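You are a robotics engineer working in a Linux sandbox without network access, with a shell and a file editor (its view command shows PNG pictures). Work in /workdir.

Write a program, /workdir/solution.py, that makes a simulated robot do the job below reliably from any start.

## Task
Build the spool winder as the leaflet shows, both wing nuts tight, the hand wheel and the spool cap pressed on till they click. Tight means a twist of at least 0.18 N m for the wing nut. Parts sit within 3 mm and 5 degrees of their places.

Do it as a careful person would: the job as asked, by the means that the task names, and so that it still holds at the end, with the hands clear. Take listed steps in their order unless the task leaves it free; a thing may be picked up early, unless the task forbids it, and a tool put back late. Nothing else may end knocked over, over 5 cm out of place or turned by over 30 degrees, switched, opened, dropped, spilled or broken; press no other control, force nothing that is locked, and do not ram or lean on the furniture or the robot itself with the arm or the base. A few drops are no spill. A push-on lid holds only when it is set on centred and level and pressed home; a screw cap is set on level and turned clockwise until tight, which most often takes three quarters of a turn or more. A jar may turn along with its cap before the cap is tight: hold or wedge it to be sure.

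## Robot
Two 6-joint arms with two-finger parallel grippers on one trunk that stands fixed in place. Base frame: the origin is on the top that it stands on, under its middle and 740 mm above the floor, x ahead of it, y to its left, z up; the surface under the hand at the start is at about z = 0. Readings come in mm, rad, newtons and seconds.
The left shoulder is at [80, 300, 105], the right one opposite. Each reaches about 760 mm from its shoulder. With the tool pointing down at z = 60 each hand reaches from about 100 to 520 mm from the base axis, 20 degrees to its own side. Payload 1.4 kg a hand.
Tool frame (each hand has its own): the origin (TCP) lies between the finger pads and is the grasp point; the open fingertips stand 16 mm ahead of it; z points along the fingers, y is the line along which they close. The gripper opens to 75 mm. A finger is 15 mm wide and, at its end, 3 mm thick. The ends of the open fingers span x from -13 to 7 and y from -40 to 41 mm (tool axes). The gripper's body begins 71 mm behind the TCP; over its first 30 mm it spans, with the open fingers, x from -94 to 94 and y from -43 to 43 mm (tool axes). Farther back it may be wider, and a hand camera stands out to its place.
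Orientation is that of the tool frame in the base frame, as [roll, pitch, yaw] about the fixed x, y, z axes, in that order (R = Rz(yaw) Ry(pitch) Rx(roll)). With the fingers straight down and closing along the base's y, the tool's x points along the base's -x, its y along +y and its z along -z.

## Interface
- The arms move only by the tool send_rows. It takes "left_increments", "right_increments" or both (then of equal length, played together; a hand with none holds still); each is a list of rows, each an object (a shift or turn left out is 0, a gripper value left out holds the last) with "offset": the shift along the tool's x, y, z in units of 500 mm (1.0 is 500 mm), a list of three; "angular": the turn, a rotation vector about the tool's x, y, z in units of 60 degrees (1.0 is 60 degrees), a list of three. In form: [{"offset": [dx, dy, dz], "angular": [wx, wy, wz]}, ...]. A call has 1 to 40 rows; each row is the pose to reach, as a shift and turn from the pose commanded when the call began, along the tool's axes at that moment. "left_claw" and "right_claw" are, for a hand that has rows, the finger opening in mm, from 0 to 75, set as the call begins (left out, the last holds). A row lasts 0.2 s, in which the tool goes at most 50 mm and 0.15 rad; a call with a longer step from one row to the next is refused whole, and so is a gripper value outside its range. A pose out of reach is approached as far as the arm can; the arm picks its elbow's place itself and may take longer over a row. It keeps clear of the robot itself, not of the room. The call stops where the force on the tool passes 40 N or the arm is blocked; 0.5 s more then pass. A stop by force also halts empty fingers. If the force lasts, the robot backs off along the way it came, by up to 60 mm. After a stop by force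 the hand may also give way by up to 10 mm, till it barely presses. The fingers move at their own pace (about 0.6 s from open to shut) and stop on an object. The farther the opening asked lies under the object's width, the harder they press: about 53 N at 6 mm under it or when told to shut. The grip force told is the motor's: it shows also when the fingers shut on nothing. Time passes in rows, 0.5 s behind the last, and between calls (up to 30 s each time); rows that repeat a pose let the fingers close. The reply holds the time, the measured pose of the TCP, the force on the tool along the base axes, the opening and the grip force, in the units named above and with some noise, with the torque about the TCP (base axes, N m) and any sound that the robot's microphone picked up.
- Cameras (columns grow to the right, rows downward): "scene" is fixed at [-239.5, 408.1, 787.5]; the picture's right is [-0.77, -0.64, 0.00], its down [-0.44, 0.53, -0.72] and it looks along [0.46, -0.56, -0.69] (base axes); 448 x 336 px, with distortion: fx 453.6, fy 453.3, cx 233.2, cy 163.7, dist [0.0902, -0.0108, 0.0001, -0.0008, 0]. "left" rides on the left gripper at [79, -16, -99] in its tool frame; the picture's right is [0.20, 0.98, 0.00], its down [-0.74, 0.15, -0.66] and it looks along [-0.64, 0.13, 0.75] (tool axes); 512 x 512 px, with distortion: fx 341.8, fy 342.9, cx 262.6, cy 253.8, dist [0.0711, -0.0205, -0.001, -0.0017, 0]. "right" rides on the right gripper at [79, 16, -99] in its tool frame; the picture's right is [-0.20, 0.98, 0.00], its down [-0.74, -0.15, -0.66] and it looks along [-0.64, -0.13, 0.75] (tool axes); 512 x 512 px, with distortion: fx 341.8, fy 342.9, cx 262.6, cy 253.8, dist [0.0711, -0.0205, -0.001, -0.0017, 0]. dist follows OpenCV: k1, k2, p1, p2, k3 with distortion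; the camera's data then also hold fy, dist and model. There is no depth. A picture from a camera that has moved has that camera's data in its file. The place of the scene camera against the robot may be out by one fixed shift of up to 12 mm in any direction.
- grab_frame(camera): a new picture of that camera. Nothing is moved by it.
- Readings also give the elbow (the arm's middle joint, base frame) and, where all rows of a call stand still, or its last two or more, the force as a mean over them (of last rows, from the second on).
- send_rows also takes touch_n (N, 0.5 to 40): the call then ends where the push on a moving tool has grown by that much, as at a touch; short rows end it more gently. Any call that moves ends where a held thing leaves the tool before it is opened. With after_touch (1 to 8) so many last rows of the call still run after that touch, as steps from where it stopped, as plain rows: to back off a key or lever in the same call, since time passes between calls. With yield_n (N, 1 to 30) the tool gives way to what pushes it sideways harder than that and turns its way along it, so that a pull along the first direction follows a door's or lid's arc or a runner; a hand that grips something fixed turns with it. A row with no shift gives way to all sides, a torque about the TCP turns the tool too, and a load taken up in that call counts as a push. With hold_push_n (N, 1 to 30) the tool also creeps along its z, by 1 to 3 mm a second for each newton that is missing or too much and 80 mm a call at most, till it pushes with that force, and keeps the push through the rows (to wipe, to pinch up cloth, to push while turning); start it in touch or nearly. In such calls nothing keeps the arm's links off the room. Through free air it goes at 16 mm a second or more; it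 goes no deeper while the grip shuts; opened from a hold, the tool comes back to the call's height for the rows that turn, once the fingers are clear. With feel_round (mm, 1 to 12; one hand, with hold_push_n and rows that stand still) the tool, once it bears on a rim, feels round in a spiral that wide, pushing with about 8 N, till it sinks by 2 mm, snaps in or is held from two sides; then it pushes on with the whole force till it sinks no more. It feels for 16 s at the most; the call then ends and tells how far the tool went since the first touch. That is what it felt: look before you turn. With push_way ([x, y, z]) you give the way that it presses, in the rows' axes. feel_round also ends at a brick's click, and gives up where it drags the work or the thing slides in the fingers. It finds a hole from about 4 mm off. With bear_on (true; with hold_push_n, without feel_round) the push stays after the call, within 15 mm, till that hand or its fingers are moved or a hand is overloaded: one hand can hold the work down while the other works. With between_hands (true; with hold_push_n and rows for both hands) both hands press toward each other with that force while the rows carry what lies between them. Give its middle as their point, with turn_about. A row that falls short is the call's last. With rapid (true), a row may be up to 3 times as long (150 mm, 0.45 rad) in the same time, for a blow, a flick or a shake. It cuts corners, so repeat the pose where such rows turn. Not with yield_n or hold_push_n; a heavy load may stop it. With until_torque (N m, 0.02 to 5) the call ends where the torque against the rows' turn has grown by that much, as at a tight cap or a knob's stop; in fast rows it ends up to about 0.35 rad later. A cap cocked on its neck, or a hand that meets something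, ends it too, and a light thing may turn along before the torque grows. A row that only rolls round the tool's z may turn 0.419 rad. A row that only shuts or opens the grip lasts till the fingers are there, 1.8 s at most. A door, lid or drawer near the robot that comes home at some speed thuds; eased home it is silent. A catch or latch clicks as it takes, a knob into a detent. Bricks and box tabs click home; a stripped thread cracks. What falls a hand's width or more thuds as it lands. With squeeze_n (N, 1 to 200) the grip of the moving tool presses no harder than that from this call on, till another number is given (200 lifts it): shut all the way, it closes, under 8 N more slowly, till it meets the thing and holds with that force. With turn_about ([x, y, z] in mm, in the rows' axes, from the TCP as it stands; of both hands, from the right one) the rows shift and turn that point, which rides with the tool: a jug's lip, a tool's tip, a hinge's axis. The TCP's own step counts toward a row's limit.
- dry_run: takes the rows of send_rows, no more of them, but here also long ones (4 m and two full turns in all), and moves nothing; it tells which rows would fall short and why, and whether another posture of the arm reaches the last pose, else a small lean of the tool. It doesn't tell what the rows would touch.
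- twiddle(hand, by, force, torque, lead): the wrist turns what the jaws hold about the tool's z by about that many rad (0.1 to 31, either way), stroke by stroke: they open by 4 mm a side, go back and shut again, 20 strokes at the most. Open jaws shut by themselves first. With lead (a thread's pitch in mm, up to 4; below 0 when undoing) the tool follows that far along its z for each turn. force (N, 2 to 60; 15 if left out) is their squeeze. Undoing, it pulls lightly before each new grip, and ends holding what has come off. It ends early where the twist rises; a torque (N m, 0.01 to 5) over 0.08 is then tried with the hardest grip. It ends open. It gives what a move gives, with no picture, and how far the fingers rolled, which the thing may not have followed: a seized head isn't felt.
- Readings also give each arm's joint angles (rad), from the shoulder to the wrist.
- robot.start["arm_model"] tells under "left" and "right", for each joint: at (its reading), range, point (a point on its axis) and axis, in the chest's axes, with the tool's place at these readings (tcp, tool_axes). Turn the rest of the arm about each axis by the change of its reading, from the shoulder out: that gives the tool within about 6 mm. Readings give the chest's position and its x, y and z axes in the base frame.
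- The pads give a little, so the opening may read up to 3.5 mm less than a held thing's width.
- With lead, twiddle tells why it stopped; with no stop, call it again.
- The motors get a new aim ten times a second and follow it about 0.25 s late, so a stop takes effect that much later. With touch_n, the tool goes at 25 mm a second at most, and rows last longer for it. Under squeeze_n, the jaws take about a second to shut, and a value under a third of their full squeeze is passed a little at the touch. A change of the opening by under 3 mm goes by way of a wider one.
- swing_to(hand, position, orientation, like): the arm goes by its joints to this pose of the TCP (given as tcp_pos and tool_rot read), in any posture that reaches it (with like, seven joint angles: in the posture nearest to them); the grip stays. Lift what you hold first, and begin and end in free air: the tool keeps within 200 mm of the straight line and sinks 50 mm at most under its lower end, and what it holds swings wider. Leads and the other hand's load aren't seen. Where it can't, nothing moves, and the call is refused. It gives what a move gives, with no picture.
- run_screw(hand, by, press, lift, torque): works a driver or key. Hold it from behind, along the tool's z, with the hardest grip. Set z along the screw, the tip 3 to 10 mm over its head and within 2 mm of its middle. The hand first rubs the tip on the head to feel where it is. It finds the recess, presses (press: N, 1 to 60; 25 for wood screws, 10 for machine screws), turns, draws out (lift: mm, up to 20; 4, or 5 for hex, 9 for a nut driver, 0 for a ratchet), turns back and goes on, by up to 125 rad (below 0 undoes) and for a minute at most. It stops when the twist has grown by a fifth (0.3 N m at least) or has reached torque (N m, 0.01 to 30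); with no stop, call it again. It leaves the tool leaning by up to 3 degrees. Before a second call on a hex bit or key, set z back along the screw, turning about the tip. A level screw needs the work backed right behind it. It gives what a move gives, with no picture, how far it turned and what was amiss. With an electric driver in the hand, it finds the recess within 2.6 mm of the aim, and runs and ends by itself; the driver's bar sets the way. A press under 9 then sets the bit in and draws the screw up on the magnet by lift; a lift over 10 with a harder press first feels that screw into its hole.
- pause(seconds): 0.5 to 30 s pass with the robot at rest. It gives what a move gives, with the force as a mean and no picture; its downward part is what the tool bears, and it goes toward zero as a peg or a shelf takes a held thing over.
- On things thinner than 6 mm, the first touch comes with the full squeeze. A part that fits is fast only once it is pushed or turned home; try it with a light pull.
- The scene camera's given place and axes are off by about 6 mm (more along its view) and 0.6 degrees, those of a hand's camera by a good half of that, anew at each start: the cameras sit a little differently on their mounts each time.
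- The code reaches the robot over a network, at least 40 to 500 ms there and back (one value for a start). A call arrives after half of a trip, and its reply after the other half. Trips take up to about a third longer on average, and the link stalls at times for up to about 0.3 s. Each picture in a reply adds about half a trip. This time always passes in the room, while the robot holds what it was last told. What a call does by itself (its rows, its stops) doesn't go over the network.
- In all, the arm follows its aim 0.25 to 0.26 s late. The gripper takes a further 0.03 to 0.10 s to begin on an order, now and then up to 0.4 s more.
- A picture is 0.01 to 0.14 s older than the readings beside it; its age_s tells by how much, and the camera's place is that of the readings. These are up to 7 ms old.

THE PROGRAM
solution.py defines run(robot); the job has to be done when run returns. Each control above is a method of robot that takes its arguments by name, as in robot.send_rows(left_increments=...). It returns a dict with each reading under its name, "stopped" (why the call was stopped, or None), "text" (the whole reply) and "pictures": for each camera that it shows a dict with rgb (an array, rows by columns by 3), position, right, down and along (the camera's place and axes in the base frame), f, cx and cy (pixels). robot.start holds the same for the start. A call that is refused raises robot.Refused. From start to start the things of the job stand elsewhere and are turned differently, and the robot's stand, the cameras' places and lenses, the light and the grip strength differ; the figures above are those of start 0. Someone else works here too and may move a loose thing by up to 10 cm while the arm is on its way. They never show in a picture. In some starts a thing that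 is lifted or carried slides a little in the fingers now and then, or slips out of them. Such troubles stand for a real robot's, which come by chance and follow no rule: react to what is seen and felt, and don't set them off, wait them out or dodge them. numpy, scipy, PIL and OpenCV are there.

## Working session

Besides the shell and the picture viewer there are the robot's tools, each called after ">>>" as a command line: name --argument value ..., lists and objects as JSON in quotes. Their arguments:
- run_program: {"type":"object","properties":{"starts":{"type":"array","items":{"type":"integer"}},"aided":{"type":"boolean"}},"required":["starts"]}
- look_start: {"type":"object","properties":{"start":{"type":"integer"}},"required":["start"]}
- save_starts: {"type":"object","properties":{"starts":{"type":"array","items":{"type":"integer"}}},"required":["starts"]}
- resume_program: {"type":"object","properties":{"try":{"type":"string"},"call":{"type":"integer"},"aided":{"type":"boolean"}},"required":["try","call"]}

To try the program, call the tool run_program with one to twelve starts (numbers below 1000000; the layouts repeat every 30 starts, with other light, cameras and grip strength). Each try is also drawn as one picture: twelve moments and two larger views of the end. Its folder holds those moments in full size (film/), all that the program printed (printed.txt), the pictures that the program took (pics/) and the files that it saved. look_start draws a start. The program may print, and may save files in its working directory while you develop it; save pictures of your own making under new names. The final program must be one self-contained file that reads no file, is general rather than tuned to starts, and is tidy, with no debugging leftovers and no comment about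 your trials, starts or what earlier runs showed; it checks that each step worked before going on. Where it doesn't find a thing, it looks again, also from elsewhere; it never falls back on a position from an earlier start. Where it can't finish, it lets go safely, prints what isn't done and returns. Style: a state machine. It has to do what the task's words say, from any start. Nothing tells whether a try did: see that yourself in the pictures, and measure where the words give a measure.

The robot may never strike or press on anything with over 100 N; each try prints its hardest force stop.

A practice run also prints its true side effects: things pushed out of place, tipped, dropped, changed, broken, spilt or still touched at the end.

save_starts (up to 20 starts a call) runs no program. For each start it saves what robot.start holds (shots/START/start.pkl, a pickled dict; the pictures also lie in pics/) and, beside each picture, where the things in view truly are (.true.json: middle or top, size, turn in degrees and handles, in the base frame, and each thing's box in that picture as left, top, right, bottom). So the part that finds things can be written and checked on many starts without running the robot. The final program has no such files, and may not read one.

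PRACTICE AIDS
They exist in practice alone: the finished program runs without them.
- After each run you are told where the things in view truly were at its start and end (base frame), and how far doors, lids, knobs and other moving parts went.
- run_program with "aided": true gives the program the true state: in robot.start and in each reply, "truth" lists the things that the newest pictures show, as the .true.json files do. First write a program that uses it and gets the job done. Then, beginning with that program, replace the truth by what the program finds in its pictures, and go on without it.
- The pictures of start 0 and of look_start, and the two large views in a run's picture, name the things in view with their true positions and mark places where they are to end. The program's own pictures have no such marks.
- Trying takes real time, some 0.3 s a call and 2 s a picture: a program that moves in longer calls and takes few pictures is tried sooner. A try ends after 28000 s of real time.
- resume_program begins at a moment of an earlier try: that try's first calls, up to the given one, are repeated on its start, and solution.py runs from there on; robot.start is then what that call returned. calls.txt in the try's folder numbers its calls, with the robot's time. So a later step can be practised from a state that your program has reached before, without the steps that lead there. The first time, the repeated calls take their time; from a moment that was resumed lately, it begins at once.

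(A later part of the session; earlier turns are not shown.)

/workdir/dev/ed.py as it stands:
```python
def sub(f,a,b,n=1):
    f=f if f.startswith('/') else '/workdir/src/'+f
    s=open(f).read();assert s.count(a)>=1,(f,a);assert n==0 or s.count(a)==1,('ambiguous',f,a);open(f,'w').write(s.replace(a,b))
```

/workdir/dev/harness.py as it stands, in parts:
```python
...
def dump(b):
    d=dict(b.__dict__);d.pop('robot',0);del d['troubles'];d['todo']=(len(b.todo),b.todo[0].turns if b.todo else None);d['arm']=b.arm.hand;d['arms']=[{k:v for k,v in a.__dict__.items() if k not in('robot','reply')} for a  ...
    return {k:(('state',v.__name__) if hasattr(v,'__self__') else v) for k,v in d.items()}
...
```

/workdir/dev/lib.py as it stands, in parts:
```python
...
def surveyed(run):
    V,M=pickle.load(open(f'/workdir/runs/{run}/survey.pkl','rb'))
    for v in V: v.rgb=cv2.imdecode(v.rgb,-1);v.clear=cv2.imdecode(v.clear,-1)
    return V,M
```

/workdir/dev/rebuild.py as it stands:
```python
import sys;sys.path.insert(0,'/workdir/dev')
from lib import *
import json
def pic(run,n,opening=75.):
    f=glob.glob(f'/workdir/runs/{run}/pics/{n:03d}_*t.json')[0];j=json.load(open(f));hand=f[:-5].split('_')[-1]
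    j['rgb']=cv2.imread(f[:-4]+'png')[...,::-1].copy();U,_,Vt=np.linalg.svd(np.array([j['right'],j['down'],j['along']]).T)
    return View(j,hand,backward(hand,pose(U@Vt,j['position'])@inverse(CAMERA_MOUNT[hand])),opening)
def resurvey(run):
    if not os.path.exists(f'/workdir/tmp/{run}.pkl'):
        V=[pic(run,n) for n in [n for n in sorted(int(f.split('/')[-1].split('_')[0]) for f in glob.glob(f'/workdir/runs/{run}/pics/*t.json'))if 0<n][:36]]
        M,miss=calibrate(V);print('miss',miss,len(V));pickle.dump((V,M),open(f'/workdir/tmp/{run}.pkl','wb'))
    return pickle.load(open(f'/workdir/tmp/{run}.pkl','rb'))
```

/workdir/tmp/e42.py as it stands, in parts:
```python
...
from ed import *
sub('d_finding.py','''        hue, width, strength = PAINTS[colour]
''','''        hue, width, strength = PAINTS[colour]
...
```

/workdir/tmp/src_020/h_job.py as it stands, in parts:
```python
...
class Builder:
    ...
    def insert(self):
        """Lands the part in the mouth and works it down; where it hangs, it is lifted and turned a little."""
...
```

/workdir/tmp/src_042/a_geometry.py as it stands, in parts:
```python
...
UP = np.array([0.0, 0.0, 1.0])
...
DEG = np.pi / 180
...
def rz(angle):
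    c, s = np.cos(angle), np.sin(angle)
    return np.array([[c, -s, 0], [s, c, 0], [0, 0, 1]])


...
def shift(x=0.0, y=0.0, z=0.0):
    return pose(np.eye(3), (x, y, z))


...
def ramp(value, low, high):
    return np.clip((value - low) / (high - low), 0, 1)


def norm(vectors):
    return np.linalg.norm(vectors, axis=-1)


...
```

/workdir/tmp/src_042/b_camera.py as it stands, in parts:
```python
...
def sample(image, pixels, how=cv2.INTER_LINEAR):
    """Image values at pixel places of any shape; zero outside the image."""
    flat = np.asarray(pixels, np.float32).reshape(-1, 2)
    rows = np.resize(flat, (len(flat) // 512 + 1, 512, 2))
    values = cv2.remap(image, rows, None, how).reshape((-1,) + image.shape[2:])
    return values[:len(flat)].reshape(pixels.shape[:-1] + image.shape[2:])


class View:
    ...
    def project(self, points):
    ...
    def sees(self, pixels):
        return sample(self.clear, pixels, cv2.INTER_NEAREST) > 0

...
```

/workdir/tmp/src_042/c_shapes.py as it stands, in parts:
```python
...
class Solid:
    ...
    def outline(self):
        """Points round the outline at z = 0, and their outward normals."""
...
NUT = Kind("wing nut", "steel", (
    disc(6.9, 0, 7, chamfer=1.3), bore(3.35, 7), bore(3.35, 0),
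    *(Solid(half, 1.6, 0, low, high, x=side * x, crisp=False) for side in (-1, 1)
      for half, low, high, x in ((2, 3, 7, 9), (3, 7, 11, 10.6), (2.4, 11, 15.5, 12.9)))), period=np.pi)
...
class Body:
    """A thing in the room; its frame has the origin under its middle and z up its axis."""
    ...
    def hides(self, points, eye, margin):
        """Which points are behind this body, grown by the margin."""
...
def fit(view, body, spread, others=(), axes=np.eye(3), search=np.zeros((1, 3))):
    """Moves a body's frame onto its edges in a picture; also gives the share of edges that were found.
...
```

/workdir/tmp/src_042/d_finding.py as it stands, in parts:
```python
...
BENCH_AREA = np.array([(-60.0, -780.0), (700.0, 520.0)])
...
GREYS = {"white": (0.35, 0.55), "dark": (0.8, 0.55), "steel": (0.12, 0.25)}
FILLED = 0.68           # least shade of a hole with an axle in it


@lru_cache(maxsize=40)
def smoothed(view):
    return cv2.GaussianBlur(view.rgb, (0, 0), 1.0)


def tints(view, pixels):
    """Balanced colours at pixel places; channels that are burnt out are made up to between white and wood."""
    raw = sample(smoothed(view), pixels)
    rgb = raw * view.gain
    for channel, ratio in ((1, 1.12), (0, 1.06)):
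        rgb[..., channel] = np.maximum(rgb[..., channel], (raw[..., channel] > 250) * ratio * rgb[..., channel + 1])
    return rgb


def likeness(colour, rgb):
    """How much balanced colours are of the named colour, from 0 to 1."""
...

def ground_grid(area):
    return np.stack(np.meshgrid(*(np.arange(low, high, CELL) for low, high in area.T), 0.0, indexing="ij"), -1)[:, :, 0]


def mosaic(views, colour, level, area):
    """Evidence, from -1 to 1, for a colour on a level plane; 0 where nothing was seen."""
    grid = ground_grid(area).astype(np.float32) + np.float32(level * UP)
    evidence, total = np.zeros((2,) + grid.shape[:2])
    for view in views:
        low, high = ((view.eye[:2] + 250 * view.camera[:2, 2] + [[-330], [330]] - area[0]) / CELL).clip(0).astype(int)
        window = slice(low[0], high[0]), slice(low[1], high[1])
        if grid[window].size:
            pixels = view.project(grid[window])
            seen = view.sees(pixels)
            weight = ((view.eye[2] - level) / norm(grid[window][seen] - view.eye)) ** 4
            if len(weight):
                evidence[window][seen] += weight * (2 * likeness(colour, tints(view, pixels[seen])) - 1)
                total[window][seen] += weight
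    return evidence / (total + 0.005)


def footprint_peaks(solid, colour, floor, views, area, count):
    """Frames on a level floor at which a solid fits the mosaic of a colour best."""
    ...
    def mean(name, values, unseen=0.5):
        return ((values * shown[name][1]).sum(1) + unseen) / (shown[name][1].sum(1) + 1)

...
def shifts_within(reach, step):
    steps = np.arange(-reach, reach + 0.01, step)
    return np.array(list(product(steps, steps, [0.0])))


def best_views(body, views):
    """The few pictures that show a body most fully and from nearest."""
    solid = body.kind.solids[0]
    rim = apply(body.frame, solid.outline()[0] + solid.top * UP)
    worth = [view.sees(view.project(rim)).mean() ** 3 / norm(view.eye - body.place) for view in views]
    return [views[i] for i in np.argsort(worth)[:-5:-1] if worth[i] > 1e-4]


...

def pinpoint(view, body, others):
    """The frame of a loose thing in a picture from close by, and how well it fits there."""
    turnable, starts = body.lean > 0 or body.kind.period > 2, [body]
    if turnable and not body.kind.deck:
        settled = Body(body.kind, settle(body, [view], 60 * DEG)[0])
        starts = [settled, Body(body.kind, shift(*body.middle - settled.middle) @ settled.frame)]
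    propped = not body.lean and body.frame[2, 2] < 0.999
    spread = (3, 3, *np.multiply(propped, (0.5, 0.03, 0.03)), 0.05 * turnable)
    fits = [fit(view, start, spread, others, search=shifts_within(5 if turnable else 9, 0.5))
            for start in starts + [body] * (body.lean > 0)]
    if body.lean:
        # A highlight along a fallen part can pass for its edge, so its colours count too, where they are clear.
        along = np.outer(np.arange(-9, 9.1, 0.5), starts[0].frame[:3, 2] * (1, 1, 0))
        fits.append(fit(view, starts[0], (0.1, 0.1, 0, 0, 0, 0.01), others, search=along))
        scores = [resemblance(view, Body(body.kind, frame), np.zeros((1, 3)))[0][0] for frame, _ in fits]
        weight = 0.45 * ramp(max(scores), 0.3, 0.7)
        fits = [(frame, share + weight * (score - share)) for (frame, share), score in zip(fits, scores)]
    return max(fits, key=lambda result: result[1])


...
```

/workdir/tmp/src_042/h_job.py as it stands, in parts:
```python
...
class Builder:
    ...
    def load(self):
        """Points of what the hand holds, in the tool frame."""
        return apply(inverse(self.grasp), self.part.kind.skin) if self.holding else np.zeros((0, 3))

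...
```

View /workdir/tmp/b.png

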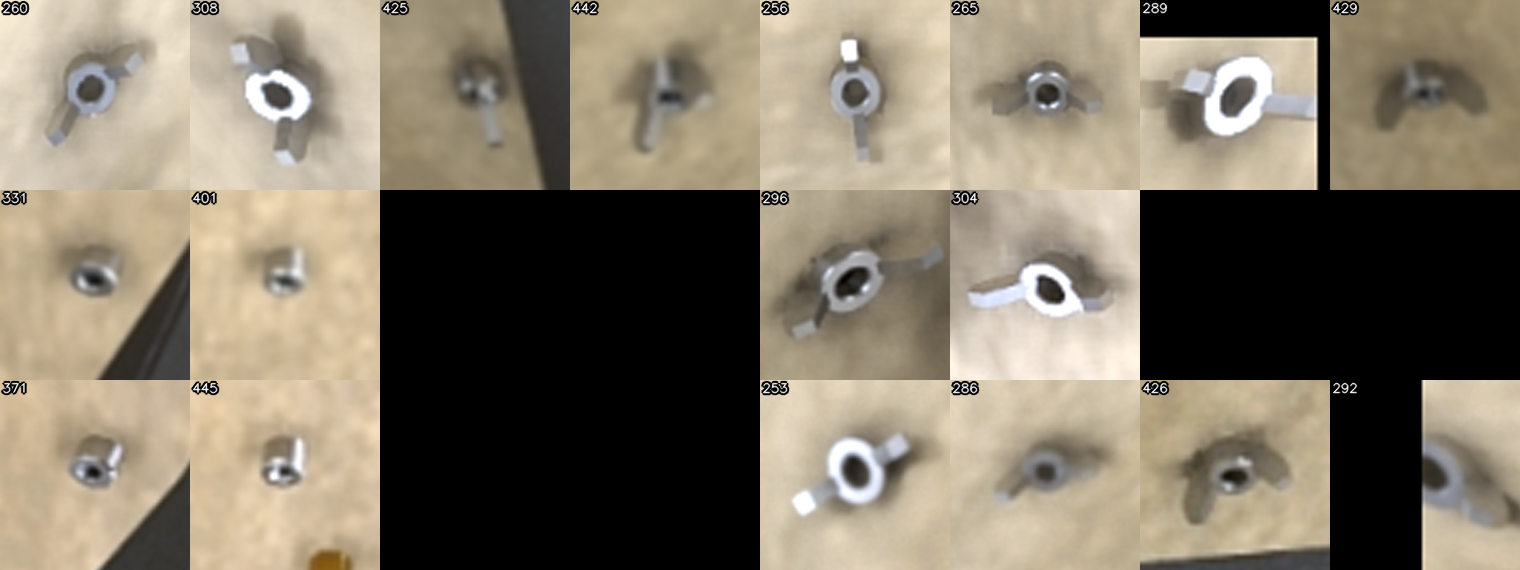

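View /workdir/tmp/a.png

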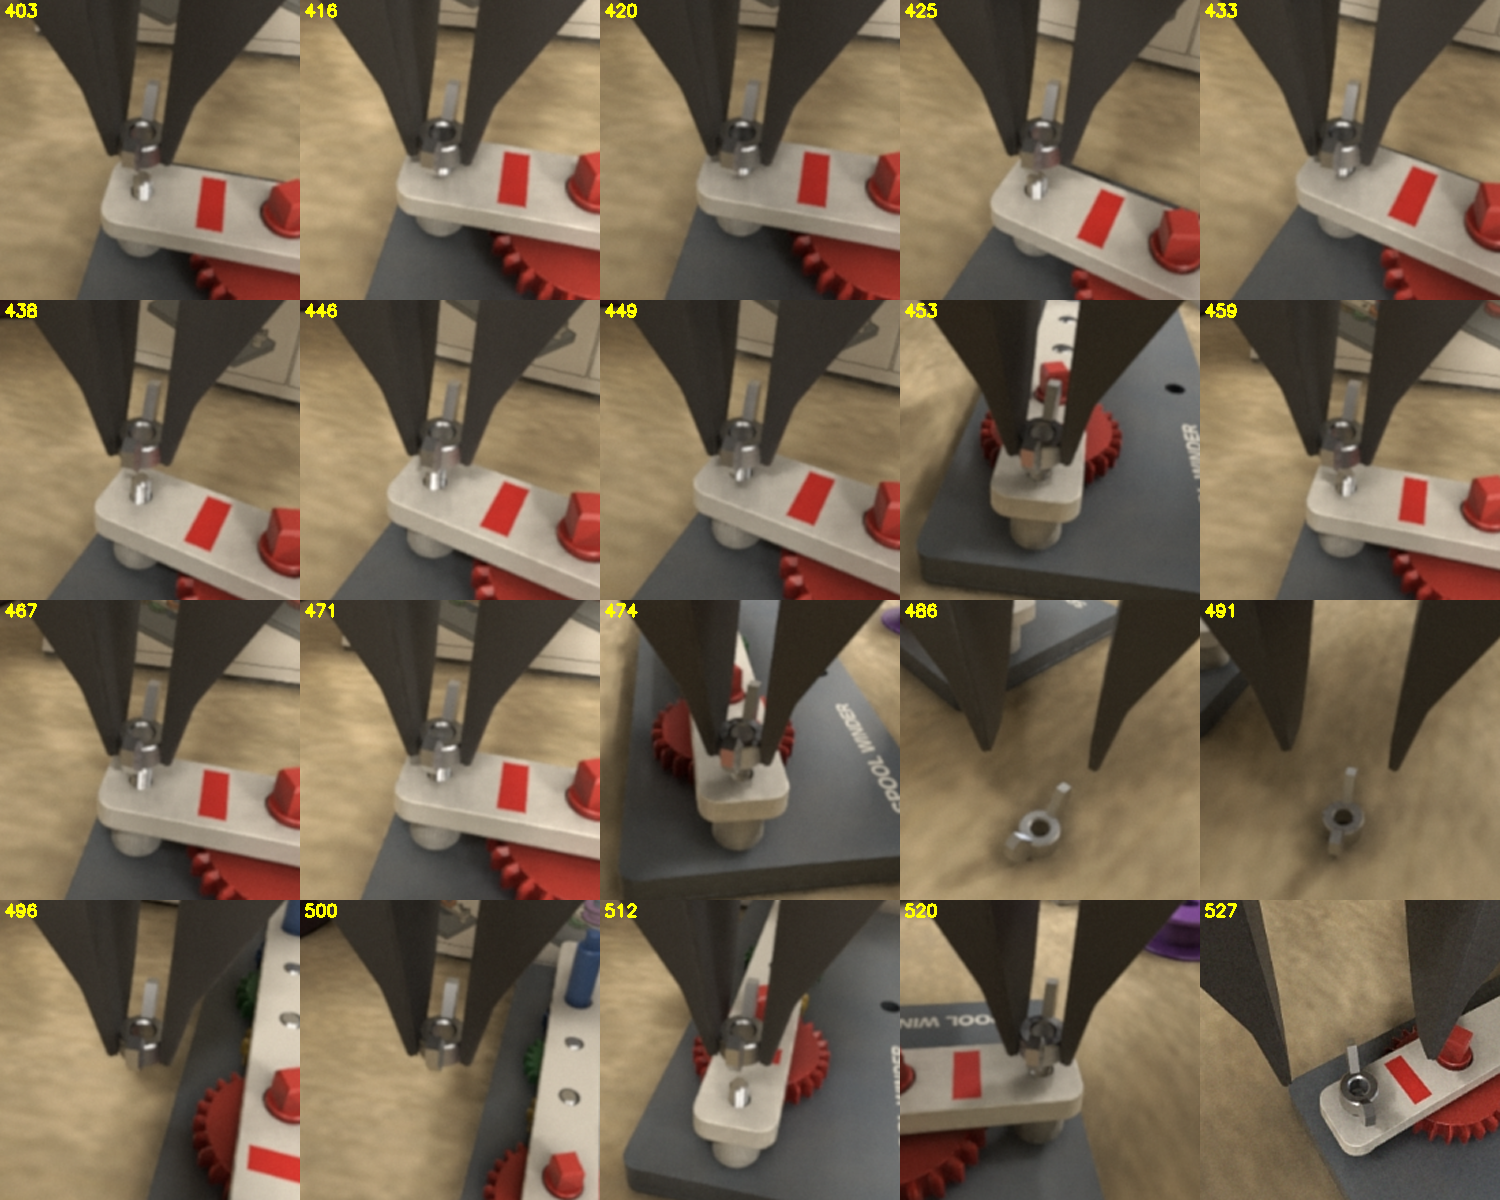

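```bash
cd /workdir; d=runs/042_start48029; ls $d $d/film; grep -E "^ *(41[6-9]|42[0-5]|44[7-9]|45[0-9]|46[89]|47[0-9]|48[0-6])\b" $d/calls.txt | cut -c1-330; sed -n 50,130p src/g_plan.py
```

```text
runs/042_start48029:
calls.txt
film
film.png
pics
printed.txt
solution.py

runs/042_start48029/film:
00_0s.png
01_45s.png
02_122s.png
03_243s.png
04_387s.png
05_617s.png
06_855s.png
07_1062s.png
08_1357s.png
09_1859s.png
10_2286s.png
11_2701s.png
416 753.1 s grab_frame
417 756.3 s send_rows
418 756.5 s grab_frame
419 759.6 s send_rows
420 759.8 s grab_frame
421 762.0 s send_rows
422 764.9 s send_rows
423 765.1 s grab_frame
424 769.4 s send_rows
425 771.5 s send_rows
447 820.9 s grab_frame
448 825.4 s send_rows
449 828.5 s send_rows
450 829.5 s send_rows
451 829.7 s grab_frame
452 833.4 s send_rows
453 833.6 s grab_frame
454 837.0 s send_rows
455 837.2 s grab_frame
456 842.3 s send_rows
457 842.5 s grab_frame
458 846.2 s send_rows
459 846.4 s grab_frame
468 873.3 s send_rows
469 875.4 s send_rows
470 875.6 s grab_frame
471 877.2 s send_rows
472 878.9 s send_rows
473 887.4 s send_rows
474 888.3 s send_rows
475 889.7 s send_rows
476 895.6 s send_rows
477 895.9 s grab_frame
478 899.2 s send_rows
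479 899.4 s grab_frame
480 902.3 s send_rows
481 903.6 s send_rows
482 907.8 s send_rows
483 909.1 s send_rows
484 916.6 s send_rows
485 916.8 s grab_frame
486 919.8 s send_rows

def squared(grasp):
    """A grasp turned so that the pads lie flat on the sides or the ends of the part."""
    hinge = np.cross(UP, grasp[:3, 1])
    angle = wrap(np.arctan2(grasp[2, 1], norm(hinge)), np.pi / 2)
    return pose(rot(angle * unit(hinge)) @ grasp[:3, :3], grasp[:3, 3])


def centred(grasp, place):
    """The grasp once the fingers have shut on a part that was at this place in the tool frame."""
    return inverse(pose(squared(grasp)[:3, :3].T, place * (1, 0, 1)))


HOLDS = {AXLE: Hold(8, 15), CRANK: Hold(14, 12.5, 9), SMALL_IDLER: Hold(31, 2, 7), LARGE_IDLER: Hold(43, 2, 6),
         SPINDLE: Hold(14, 19, 7), PILLAR: Hold(16, 3, 14), BRIDGE: Hold(26, 1.8, 6, (0, np.pi), 4.5),
         NUT: Hold(14, 2, 7, (0, np.pi)), COLLAR: Hold(36, 1.8, 4), WHEEL: Hold(56, 7, 8),
         SPOOL: Hold(58, 16, 8), CAP: Hold(26, 3, 13), POST: Hold(16, 22, 9), ROLLER: Hold(22, 1.8, 14)}


def holds_for(part):
    """The usual hold, and for a part that may have rolled against something also one by its ends."""
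    if not part.lean:
        return [HOLDS[part.kind]]
    fall, rest, length = FALLS[part.kind], lying(part.kind, part.lean), part.kind.height
    by_ends = LyingHold(length, length / 2, 0, (-np.pi / 2, np.pi / 2), max(8 - fall.width / 2, 0), rest)
    return [LyingHold(fall.width, fall.level, 12, (0, np.pi), 0, rest)] + [by_ends] * (part.kind in REVERSIBLE)


@dataclass(frozen=True)
class Step:
    """One part and its seat on the base. Its underside first meets something at the level `mouth`."""
    kind: Kind
    x: float
    y: float
    z: float
    mouth: float
    turns: tuple = ANY_TURN
    clicks: bool = False

    @property
    def nudge(self):
        """The turn that may free the part where it hangs."""
        return 0.8 * np.pi / self.kind.teeth if self.kind.teeth else (0.6 if self.kind is BRIDGE else 10) * DEG

    def frame(self, turn, level=None):
        return upright(self.x, self.y, self.z if level is None else level, turn)

    def way(self, turn):
        """Frames on the base through which the part gets to its seat."""
        if self.kind is NUT:
            return [self.frame(turn, self.mouth + HOVER)] + [self.frame(turn + BACK_TURN - by, self.mouth - 2)
                                                             for by in np.linspace(0, FIRST_STROKE, 10)]
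        return [self.frame(turn, level) for level in np.linspace(self.mouth + HOVER, self.z, 3)]


AXLE_TOP, STUD_TOP, BRIDGE_TOP, SHAFT_TOP = 38.0, 44.8, 37.9, 72.8
HOVER = 15.0
FIRST_STROKE = 135 * DEG
BACK_TURN = 25 * DEG    # of the first stroke, kept in hand to get a nut off its stud again
PAST_WINGS = 42.0       # opening with which the fingers pass the wings of a nut
HOLD_DOWN = 13.0        # force on a nut that keeps the base from turning with it
WING_TIPS = Hold(30, 2)
GEARS = CRANK, SMALL_IDLER, LARGE_IDLER, SPINDLE
LEAFLET = (*(Step(AXLE, x, ROW, 4, PLATE) for x in AXLE_X),
           *(Step(gear, x, ROW, PLATE, AXLE_TOP) for gear, x in zip(GEARS, AXLE_X)),
           *(Step(PILLAR, x, ROW, PLATE, STUD_TOP) for x in STUD_X),
           Step(BRIDGE, 0, ROW, 30, SHAFT_TOP, turns=(0,)),
           *(Step(NUT, x, ROW, BRIDGE_TOP, STUD_TOP) for x in STUD_X),
           Step(COLLAR, AXLE_X[3], ROW, BRIDGE_TOP, SHAFT_TOP),
           Step(WHEEL, AXLE_X[0], ROW, 40, 50, turns=(), clicks=True),
           Step(SPOOL, AXLE_X[3], ROW, 45.7, SHAFT_TOP),
           Step(CAP, AXLE_X[3], ROW, SHAFT_TOP, 80.7, clicks=True),
           Step(POST, 0, POST_Y, 4.2, PLATE),
           Step(ROLLER, 0, POST_Y, 51.2, 68.2))


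@dataclass
class Move:
    """Takes a part from the frame `start` through the frames of a `way`; `grasp` is the tool in the part's frame."""
    cost: float = np.inf
    arm: Arm = None
```

```bash
cd /workdir; cat src/e_arm.py; sed -n 215,267p src/c_shapes.py
```

```text
# ---------------------------------------------------------------- moving an arm

STIFFNESS = np.array([80, 80, 80, 10, 10, 10]) * 1e3
FRICTION_LAG = np.array([5, 12, 10, 7, 8, 8]) * 1e-3
SHAKE = np.array([14, 24, -22, 22, 22, 22]) * 1e-3
WRIST = np.array([0, 0, 0, 1, 1, 0])
KEEP_OUT = Body(Kind("mast and arm feet", "", (
    disc(52, 0, 56), disc(32, 0, 102), disc(17, 0, 700, x=-19),
    *(Solid(35, 103, 0, 0, 65, *root[:2]) for root in ROOT.values()))), np.eye(4))
# How far the robot keeps the fingers, palm, camera and wrist motor from that, and from the axis of the upper arm.
BERTH = np.array([(0, 56), (-4, 41), (15, 68), (30, 0)])


class Setback(Exception):
    """A step did not go as planned."""


class NoWay(Setback):
    """A motion could not be planned, and nothing has moved."""


def grip(yaw, tilt=0.0, cant=0.0):
    """Tool axes that lean forward by the tilt; the line between the fingers is off level by the cant."""
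    return rz(yaw) @ rx(cant) @ ry(-tilt) @ DOWN


def around(hand, radius, bearing, z, tilt=0.0, yaw=0.0):
    """Tool pose about the foot of an arm; angles in degrees, positive towards the other arm."""
    bearing, yaw = -SIDE[hand] * bearing * DEG, -SIDE[hand] * yaw * DEG
    return pose(grip(bearing + yaw, tilt * DEG), ROOT[hand] + rz(bearing) @ (radius, 0, z))


@lru_cache(maxsize=None)
def hand_points(opening):
    """Points on the skin of the fingers, of their heels, and of the palm and camera, in the tool frame."""
    fingers = [(x, side * (opening / 2 + y), z)
               for z in (16, 8, 0, -8, -16, -22, -28, -36, -47, -62)
               for x in np.linspace(6.5, 0.92 * z - 21, 7 if z < 8 else 3)
               for y in (0, np.interp(z, (-62, -16, 16), (30, 9, 3))) for side in (1, -1)]
    heels = [(x, y * (opening / 2 + 10), -52) for x in (-80, -92) for y in np.linspace(-1, 1, 7)]
    palm = [(x, y, z) for y in np.linspace(-44, 44, 7)
            for x, z in [(x, -71) for x in range(-94, 30, 15)] + [(50, -95), (72, -105), (90, -87), (106, -105),
                                                                  (-94, -101), (-80, -166), (-80, -240)]]
    return np.array(fingers), np.array(heels), np.array(palm, float)


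class Arm:
    """One arm. Its joints stick, so it leads them when it moves and shakes them out when it stops."""

    def __init__(self, robot, hand):
        self.robot, self.hand, self.model = robot, hand, ArmModel(hand)
        self.clicked = False
        self.take(robot.start)
        self.aim, self.adrift = self.q, True

    def take(self, reply):
        self.reply, self.q = self.listen(reply), read_joints(reply, self.hand)

    def listen(self, reply):
        self.clicked |= any(sound in reply["text"] for sound in ("snap", "click"))
        return reply

    @property
    def tool(self):
        return self.model.tool(self.q)

    @property
    def opening(self):
        return self.reply[self.hand + "_gripper_width"]

    @property
    def twist(self):
        """Torque in N m with which the tool is held back from turning clockwise."""
        return self.reply[self.hand + "_torque"][2]

    def margin(self, tool):
        q = self.model.joints(tool)
        return -1.0 if q is None else min((q - JOINT_LOW).min(), (JOINT_HIGH - q).min())

    def joints(self, tool):
        if self.margin(tool) < -0.05:
            raise NoWay("a pose is out of reach")
        return self.model.joints(tool)

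    def own_clearance(self, q, opening):
        """About how much nearer to its own body the robot would let the hand come."""
        fingers, heels, palm = hand_points(round(opening))
        groups = fingers, np.vstack([heels, palm[palm[:, 0] < 40]]), [(88, -20 * SIDE[self.hand], -118)]
        berth, least = np.repeat(BERTH, [*map(len, groups), 1], 0), np.inf
        for angles, slack in ((q, 0), (q + self.model.errors[:6], 10)):
            frames = shift(*ROOT[self.hand]) @ links(self.hand, angles)
            points = np.vstack([apply(frames[-1] @ FLANGE_TO_TOOL, np.vstack(groups)), apply(frames[3], (62, 0, -74))])
            local = apply(inverse(frames[1]), points) + (10, 0, 0)
            gaps = np.c_[KEEP_OUT.distance(points), norm(local - np.clip(local[:, 2:], 0, 264) * UP)] - berth
            least = min(least, gaps.min() + slack, norm(points[:, :2] - ROOT[self.hand][:2] * (1, -1)).min() - 100)
        return least

    def swing(self, q):
        """Goes to joint angles outright, which also settles any doubt about the present aim."""
        target = forward(self.hand, q)
        try:
            self.take(self.robot.swing_to(
                hand=self.hand, position=target[:3, 3].tolist(), like=np.insert(q, 2, 0).tolist(),
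                orientation=Rotation.from_matrix(target[:3, :3]).as_euler("xyz").tolist()))
            self.aim, self.adrift = q, False
        except self.robot.Refused:
            self.play([q, q])

    def rows(self, path):
        """Joint angles as rows, whose rotation vectors run on smoothly beyond half a turn."""
        rows, turn = [], np.zeros(3)
        for step in inverse(forward(self.hand, self.aim)) @ [forward(self.hand, q) for q in path]:
            ways = rotvec(step) - np.outer((0, 2 * np.pi), unit(rotvec(step)))
            turn = ways[norm(ways - turn).argmin()]
            rows.append({"offset": (step[:3, 3] / 500).tolist(), "angular": (turn / (60 * DEG)).tolist()})
        return {self.hand + "_increments": rows}

    def permitted(self, path):
        """The path without the small swerves round its end that would take the hand too near the robot."""
        if min(self.own_clearance(q, self.opening) for q in path) < 25:
            short = re.findall(r"short: row ([\d, ]+)", self.listen(self.robot.dry_run(**self.rows(path)))["text"])
            for row in map(int, re.findall(r"\d+", " ".join(short))):
                if row == len(path) or np.abs(path[row - 1] - path[-1]).max() > 0.06:
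                    raise NoWay("the hand would meet the robot's own body")
                path[row - 1] = path[-1]
            if short: trace('  permitted', short, len(path))  # DEV
        return path

    def play(self, waypoints, **options):
        """Runs through joint angles, one row each unless a step is too long for that."""
        path = [self.aim]
        for q in np.clip(waypoints, JOINT_LOW + 0.01, JOINT_HIGH - 0.01):
            speeds = np.array([jacobian(self.hand, at) @ (q - path[-1]) for at in np.linspace(path[-1], q, 3)])
            count = int(max(norm(speeds[:, :3]).max() / 44, norm(speeds[:, 3:]).max() / 0.135)) + 1
            path.extend(np.linspace(path[-1], q, count + 1)[1:])
        for piece in np.array_split(path[1:], (len(path) + 38) // 40):
            self.take(self.robot.send_rows(**self.rows(self.permitted(piece)), **options))
            if self.reply["stopped"] or "out of reach" in self.reply["text"]:
                self.aim, self.adrift = self.q, True
                raise Setback(self.reply["stopped"] or "the arm fell short")
            self.aim = piece[-1]
            self.adrift |= self.own_clearance(self.aim, self.opening) < 6

    def set_fingers(self, opening):
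        self.play([self.aim] * 2, **{self.hand + "_claw": float(np.clip(opening, 0, FULLY_OPEN))})

    def lift(self, height, step):
        """Raises the tool straight up, by the height or by as much of it as it can."""
        for z in np.linspace(height, 0, 5, endpoint=False):
            if self.margin(shift(z=z) @ self.tool) > 0.04:
                with suppress(NoWay):
                    return self.play(self.line(shift(z=z) @ self.tool, step))

    def follow(self, tools, lead=1.0):
        """Joint angles through tool poses after the first, each led by the lag that friction will take back."""
        path = np.array([self.joints(tool) for tool in tools])
        return list(path[1:] + lead * FRICTION_LAG * np.clip(np.diff(path, axis=0) * (len(path) - 1) / 0.006, -1, 1))

    def line(self, target, step=20.0, start=None, lead=1.0):
        start = self.tool if start is None else start
        way, turn = target[:3, 3] - start[:3, 3], rotvec(target[:3, :3] @ start[:3, :3].T)
        count = int(max(norm(way) / step, norm(turn) / 0.12)) + 1
        return self.follow([pose(rot(turn * t) @ start[:3, :3], start[:3, 3] + way * t)
                            for t in np.linspace(0, 1, count + 1)], lead)

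    def shake(self, q, which=1, rows=10):
        """A dying shake, after which the joints rest at their aim and not beside it."""
        return [q + which * SHAKE * size * (-1) ** i for i, size in enumerate(np.linspace(1, 0.2, rows))] + [q]

    def go(self, target, step=20.0):
        self.play(self.line(target, step) + self.shake(self.joints(target), 0.85, 8))

    def bearing_down(self, q, force):
        """The aim with which the arm, held up at these joint angles, presses straight down."""
        return q - force * jacobian(self.hand, q + self.model.errors[:6])[2] / STIFFNESS

    def look(self):
        picture = self.listen(self.robot.grab_frame(camera=self.hand))["pictures"][self.hand]
        return View(picture, self.hand, self.q, self.opening).locate(self.model)


        inward = inverse(self.frame)
        points, eye = apply(inward, points), apply(inward, eye)
        hidden = np.zeros(len(points), bool)
        rise = eye[2] - points[:, 2] + 1e-9
        for solid in self.kind.solids:
            if not solid.bore:
                enter = np.clip((solid.bottom - margin - points[:, 2]) / rise, 0, 1)
                leave = np.clip((solid.top + margin - solid.chamfer * (margin < 0) - points[:, 2]) / rise, 0, 1)
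                way = eye[:2] - points[:, :2]
                nearest = (((solid.x, solid.y) - points[:, :2]) * way).sum(1) / ((way * way).sum(1) + 1e-9)
                nearest = np.clip(nearest, np.minimum(enter, leave), np.maximum(enter, leave))
                crossing = points[:, :2] + np.array([enter, nearest, leave])[..., None] * way
                hidden |= (enter != leave) & (solid.outside(crossing).min(0) < margin)
        return hidden

    def edges(self, eye):
        """Points and directions of the edges that face the eye."""
        eye = apply(inverse(self.frame), eye)
        points, tangents = [], []
        for solid in self.kind.solids:
            if not solid.crisp:
                continue
            rim, normals = solid.outline()
            along = np.cross(UP, normals)
            facing = ((eye - rim) * normals).sum(1)
            inset = np.where(facing > 0, 1, facing + eye[2] - solid.top < 0)[:, None] * solid.chamfer
            points.append(rim - inset * normals + (solid.top - solid.chamfer + inset) * UP)
            tangents.append(along)
            if solid.bore:
                continue
            front = facing * (solid.top - solid.bottom) > 1.2 * norm(eye - rim)
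            points.append(rim[front] + solid.bottom * UP)
            tangents.append(along[front])
            towards = (eye - (solid.x, solid.y, 0)) * (1, 1, 0)
            if solid.corner == solid.half_x and norm(towards) > 1.5 * solid.corner:
                count = int(0.7 * (solid.top - solid.bottom) * norm(towards) / norm(eye))
                levels = np.linspace(solid.bottom, solid.top - solid.chamfer, count + 2)[1:-1, None] * UP
                for angle in np.arccos(solid.corner / norm(towards)) * np.array([1, -1]):
                    points.append((solid.x, solid.y, 0) + solid.corner * rz(angle) @ unit(towards) + levels)
                    tangents.append(np.tile(np.sign(angle) * UP, (count, 1)))
        return apply(self.frame, np.vstack(points)), np.vstack(tangents) @ self.frame[:3, :3].T


def visible(view, points, body, others):
    seen = view.sees(view.project(points)) & ~body.hides(points, view.eye, -0.3)
    sight = unit(body.place - view.eye)
    for other in others:
        size = body.kind.radius + body.kind.height + other.kind.radius + other.kind.height
        if norm(np.cross(other.place - view.eye, sight)) < size:
            seen &= ~other.hides(points, view.eye, 1.0) | (other.distance(points) < 1.0)
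    return seen
```

```bash
cd /workdir; cat > tmp/e44.py <<'E'
import sys;sys.path.insert(0,'/workdir/dev')
from ed import *
sub('d_finding.py','''def tints(view, pixels):''','''@lru_cache(maxsize=40)
def backdrop(view):
    return cv2.medianBlur(view.rgb, 51)


def tints(view, pixels):''')
sub('d_finding.py','''def ground_grid(area):''','''def standing_out(rgb, ground):
    """How much colours differ from their ground as bare steel does, by being cooler, lighter or darker."""
    red, green, blue = np.moveaxis(np.log((rgb + 5.0) / (ground + 5.0)), -1, 0)
    plain = ramp(np.abs(2 * green - red - blue), 0.35, 0.2) * ramp(np.abs(blue - red - 0.18), 0.5, 0.35)
    return plain * ramp(np.hypot(2 * np.maximum(blue - red, 0), green), 0.1, 0.35)


def showing(view, colour, pixels):
    """How much a picture shows a colour at pixel places; "shiny" is whatever stands out from the bench."""
    if colour == "shiny":
        return standing_out(sample(smoothed(view), pixels), sample(backdrop(view), pixels))
    return likeness(colour, tints(view, pixels))


def ground_grid(area):''')
sub('d_finding.py','''(2 * likeness(colour, tints(view, pixels[seen])) - 1)''','''(2 * showing(view, colour, pixels[seen]) - 1)''')
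sub('d_finding.py','''def pinpoint(view, body, others):''','''def wings(views, places):
    """The turn of a nut whose hub the pictures show at these places, and how clearly they show both its wings."""
    turns = np.arange(0, 360, 6) * DEG
    marks, weights = np.zeros((2, len(turns)))
    for view, place in zip(views, places):
        points = np.vstack([place + WING @ rz(turn).T for turn in turns])
        hub, pixels = Body(replace(NUT, solids=NUT.solids[:1]), shift(*place)), view.project(points)
        rgb, seen = sample(smoothed(view), pixels), view.sees(pixels) & ~hub.hides(2 * points - view.eye, view.eye, 2)
        if seen.any():
            weight = seen * (250 / norm(view.eye - place)) ** 2
            marks += (weight * standing_out(rgb, np.median(rgb[seen], 0))).reshape(len(turns), -1).mean(1)
            weights += weight.reshape(len(turns), -1).mean(1)
    shown = marks / (weights + 0.05)
    both = shown.reshape(2, -1).min(0)
    return turns[both.argmax()], both.max() - np.median(shown)


def pinpoint(view, body, others):''')
sub('d_finding.py','''FILLED = 0.68''','''WING = np.array([(10.5, 0, 6), (10.6, 0, 9), (12.5, 0, 10), (12, 0, 13), (13, 0, 15), (14, 0, 13)])    # of a nut
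FILLED = 0.68''')
E
python3 tmp/e44.py
cat > tmp/r7.py <<'E'
import sys;sys.path.insert(0,'/workdir/dev')
from rebuild import *
T={}
for f in glob.glob('tmp/st_*.pkl'):
    T[int(f.split('start')[1][:-4])%30]=pickle.load(open(f,'rb'))
runs='042_start33005 042_start51003 042_start48029 041_start30026 041_start24006 041_start31018 041_start29005 040_start176 040_start160 040_start155 040_start153 039_start126 039_start143 039_start136 037_start12016 037_start9023 037_start10027 039_start139'.split()
o=[]
for run in runs[int(sys.argv[1])::2]:
    t=time.time();V,M=resurvey(run) if run[:3] in('037','041','042') else surveyed(run)
    S=T[int(run.split('start')[1])%30];nuts=[f[:2,3] for n,f,*_ in S if n=='wing nut']
    rows=[]
    for i,p in enumerate(footprint_peaks(NUT.solids[0],'shiny',0,V,BENCH_AREA,40)):
        b=Body(NUT,p);vs=best_views(b,V)
        if not vs: continue
        fits=[fit(v,b,(3,3,0,0,0,0),search=shifts_within(4,.5)) for v in vs]
        pl=np.array([f[:3,3] for f,_ in fits]);turn,w=wings(vs,pl)
        dark=[]
        for v,q in zip(vs,pl):
            L=sample(smoothed(v),v.project(q+7*UP+np.multiply.outer((0.25,0.7),NUT.solids[0].outline()[0])))[...,1]+1.
            dark.append(np.median(L[0])/np.median(L[1]))
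        rows.append((min(norm(n-p[:2,3]) for n in nuts)<12,i,*p[:2,3],len(vs),w,np.mean([s for _,s in fits]),np.median(dark),np.median(norm(pl-np.median(pl,0))),turn/DEG))
    rows=np.array(rows,float);o.append((run,rows))
    print(run,round(time.time()-t));print(rows[rows[:,0]>0][:,1:]);F=rows[rows[:,0]==0];print(F[np.argsort(-F[:,5]*F[:,6])[:2]][:,1:],flush=True)
pickle.dump(o,open(f'tmp/r7_{sys.argv[1]}.pkl','wb'))
E
(timeout 100 python3 tmp/r7.py 0 > tmp/o1 2>&1 & timeout 100 python3 tmp/r7.py 1 > tmp/o2 2>&1; wait); cat tmp/o1 tmp/o2
```

```text
042_start33005 3
[[  3.   212.5  232.5    4.     0.31   0.71   0.43   0.19 174.  ]
 [  6.   142.5  137.5    4.     0.67   0.7    0.58   0.34  78.  ]]
[[  30.    452.5  -452.5     4.      0.71    0.39    0.97    1.65    0.  ]
 [  16.    267.5  -612.5     3.      0.7     0.37    0.99    0.33   84.  ]]
Traceback (most recent call last):
  File "/workdir/tmp/r7.py", line 10, in <module>
    S=T[int(run.split('start')[1])%30];nuts=[f[:2,3] for n,f,*_ in S if n=='wing nut']
      ~^^^^^^^^^^^^^^^^^^^^^^^^^^^^^^^
KeyError: 29
042_start51003 3
[[  1.    87.5   -7.5    2.     0.38   0.63   0.24   0.57  18.  ]
 [  6.   342.5  127.5    4.     0.5    0.72   0.46   0.58   0.  ]]
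[[  22.    502.5  -400.      4.      0.54    0.41    0.97    1.38   90.  ]
 [  35.    487.5  -597.5     4.      0.36    0.29    0.89    0.57    0.  ]]
041_start30026 3
[[   3.    170.    -30.      4.      0.48    0.7     0.43    0.32  138.  ]
 [   5.    397.5  -192.5     4.     -0.01    0.63    0.84    1.65  162.  ]]
[[  20.     90.    285.      2.      0.71    0.46    0.84    2.35   84.  ]
 [  26.    505.   -457.5     4.      0.38    0.55    0.93    2.52   90.  ]]
041_start31018 3
[[  2.   170.   240.     4.     0.62   0.75   0.32   0.3   18.  ]
 [  4.   232.5   70.     4.     0.71   0.77   0.4    0.23  60.  ]]
[[  38.    502.5  -402.5     4.      0.52    0.44    0.96    3.85    6.  ]
 [  17.    467.5  -402.5     4.      0.67    0.34    1.02    1.07   12.  ]]
040_start176 3
[[   4.    170.    -30.      4.      0.43    0.63    0.48    0.55  138.  ]
 [   8.    400.   -202.5     4.      0.19    0.69    0.48    0.61  114.  ]]
[[ 20.    90.   285.     2.     0.51   0.51   0.89   2.06  84.  ]
 [ 19.   510.   345.     4.     0.54   0.42   1.07   0.85  42.  ]]
040_start155 3
[[  3.   142.5  137.5    4.     0.68   0.8    0.46   0.24  72.  ]
 [  4.   215.   230.     4.     0.52   0.68   0.32   0.08 174.  ]]
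[[  20.    445.   -452.5     4.      0.73    0.45    0.9     1.66    6.  ]
 [  32.    427.5  -452.5     4.      0.68    0.44    0.79    2.21    0.  ]]
039_start126 3
[[   5.    357.5    -5.      4.      0.16    0.58    0.94    2.99  114.  ]
 [   7.    467.5  -187.5     4.      0.04    0.7     0.58    0.43  102.  ]]
[[   6.    440.   -697.5     1.      0.48    0.42    0.98    0.      0.  ]
 [  13.    360.   -697.5     2.      0.42    0.45    0.98    0.82    6.  ]]
039_start136 2
[[  3.   417.5   20.     4.     0.27   0.73   0.43   0.54 174.  ]
 [  6.   130.    52.5    4.     0.61   0.56   0.69   1.46  42.  ]]
[[  16.    520.   -600.      4.      0.42    0.39    0.96    1.14    0.  ]
 [  17.    542.5  -412.5     3.      0.48    0.33    0.99    2.76  126.  ]]
037_start9023 2
[[  7.   427.5  110.     4.    -0.     0.64   0.95   2.36 120.  ]
 [  9.   450.   -57.5    4.     0.5    0.7    0.32   0.19 156.  ]]
[[   2.     52.5  -600.      1.      0.64    0.39    0.96    0.      6.  ]
 [  35.    452.5  -600.      4.      0.53    0.46    0.88    4.6   174.  ]]
039_start139 2
[[  2.   277.5  192.5    4.     0.66   0.69   0.44   0.18 162.  ]
 [  3.   195.    80.     4.     0.78   0.76   0.46   0.36  96.  ]]
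[[  19.    450.   -402.5     4.      0.62    0.45    1.03    1.62   18.  ]
 [   5.     95.   -402.5     2.      0.62    0.41    0.98    1.77  174.  ]]
```

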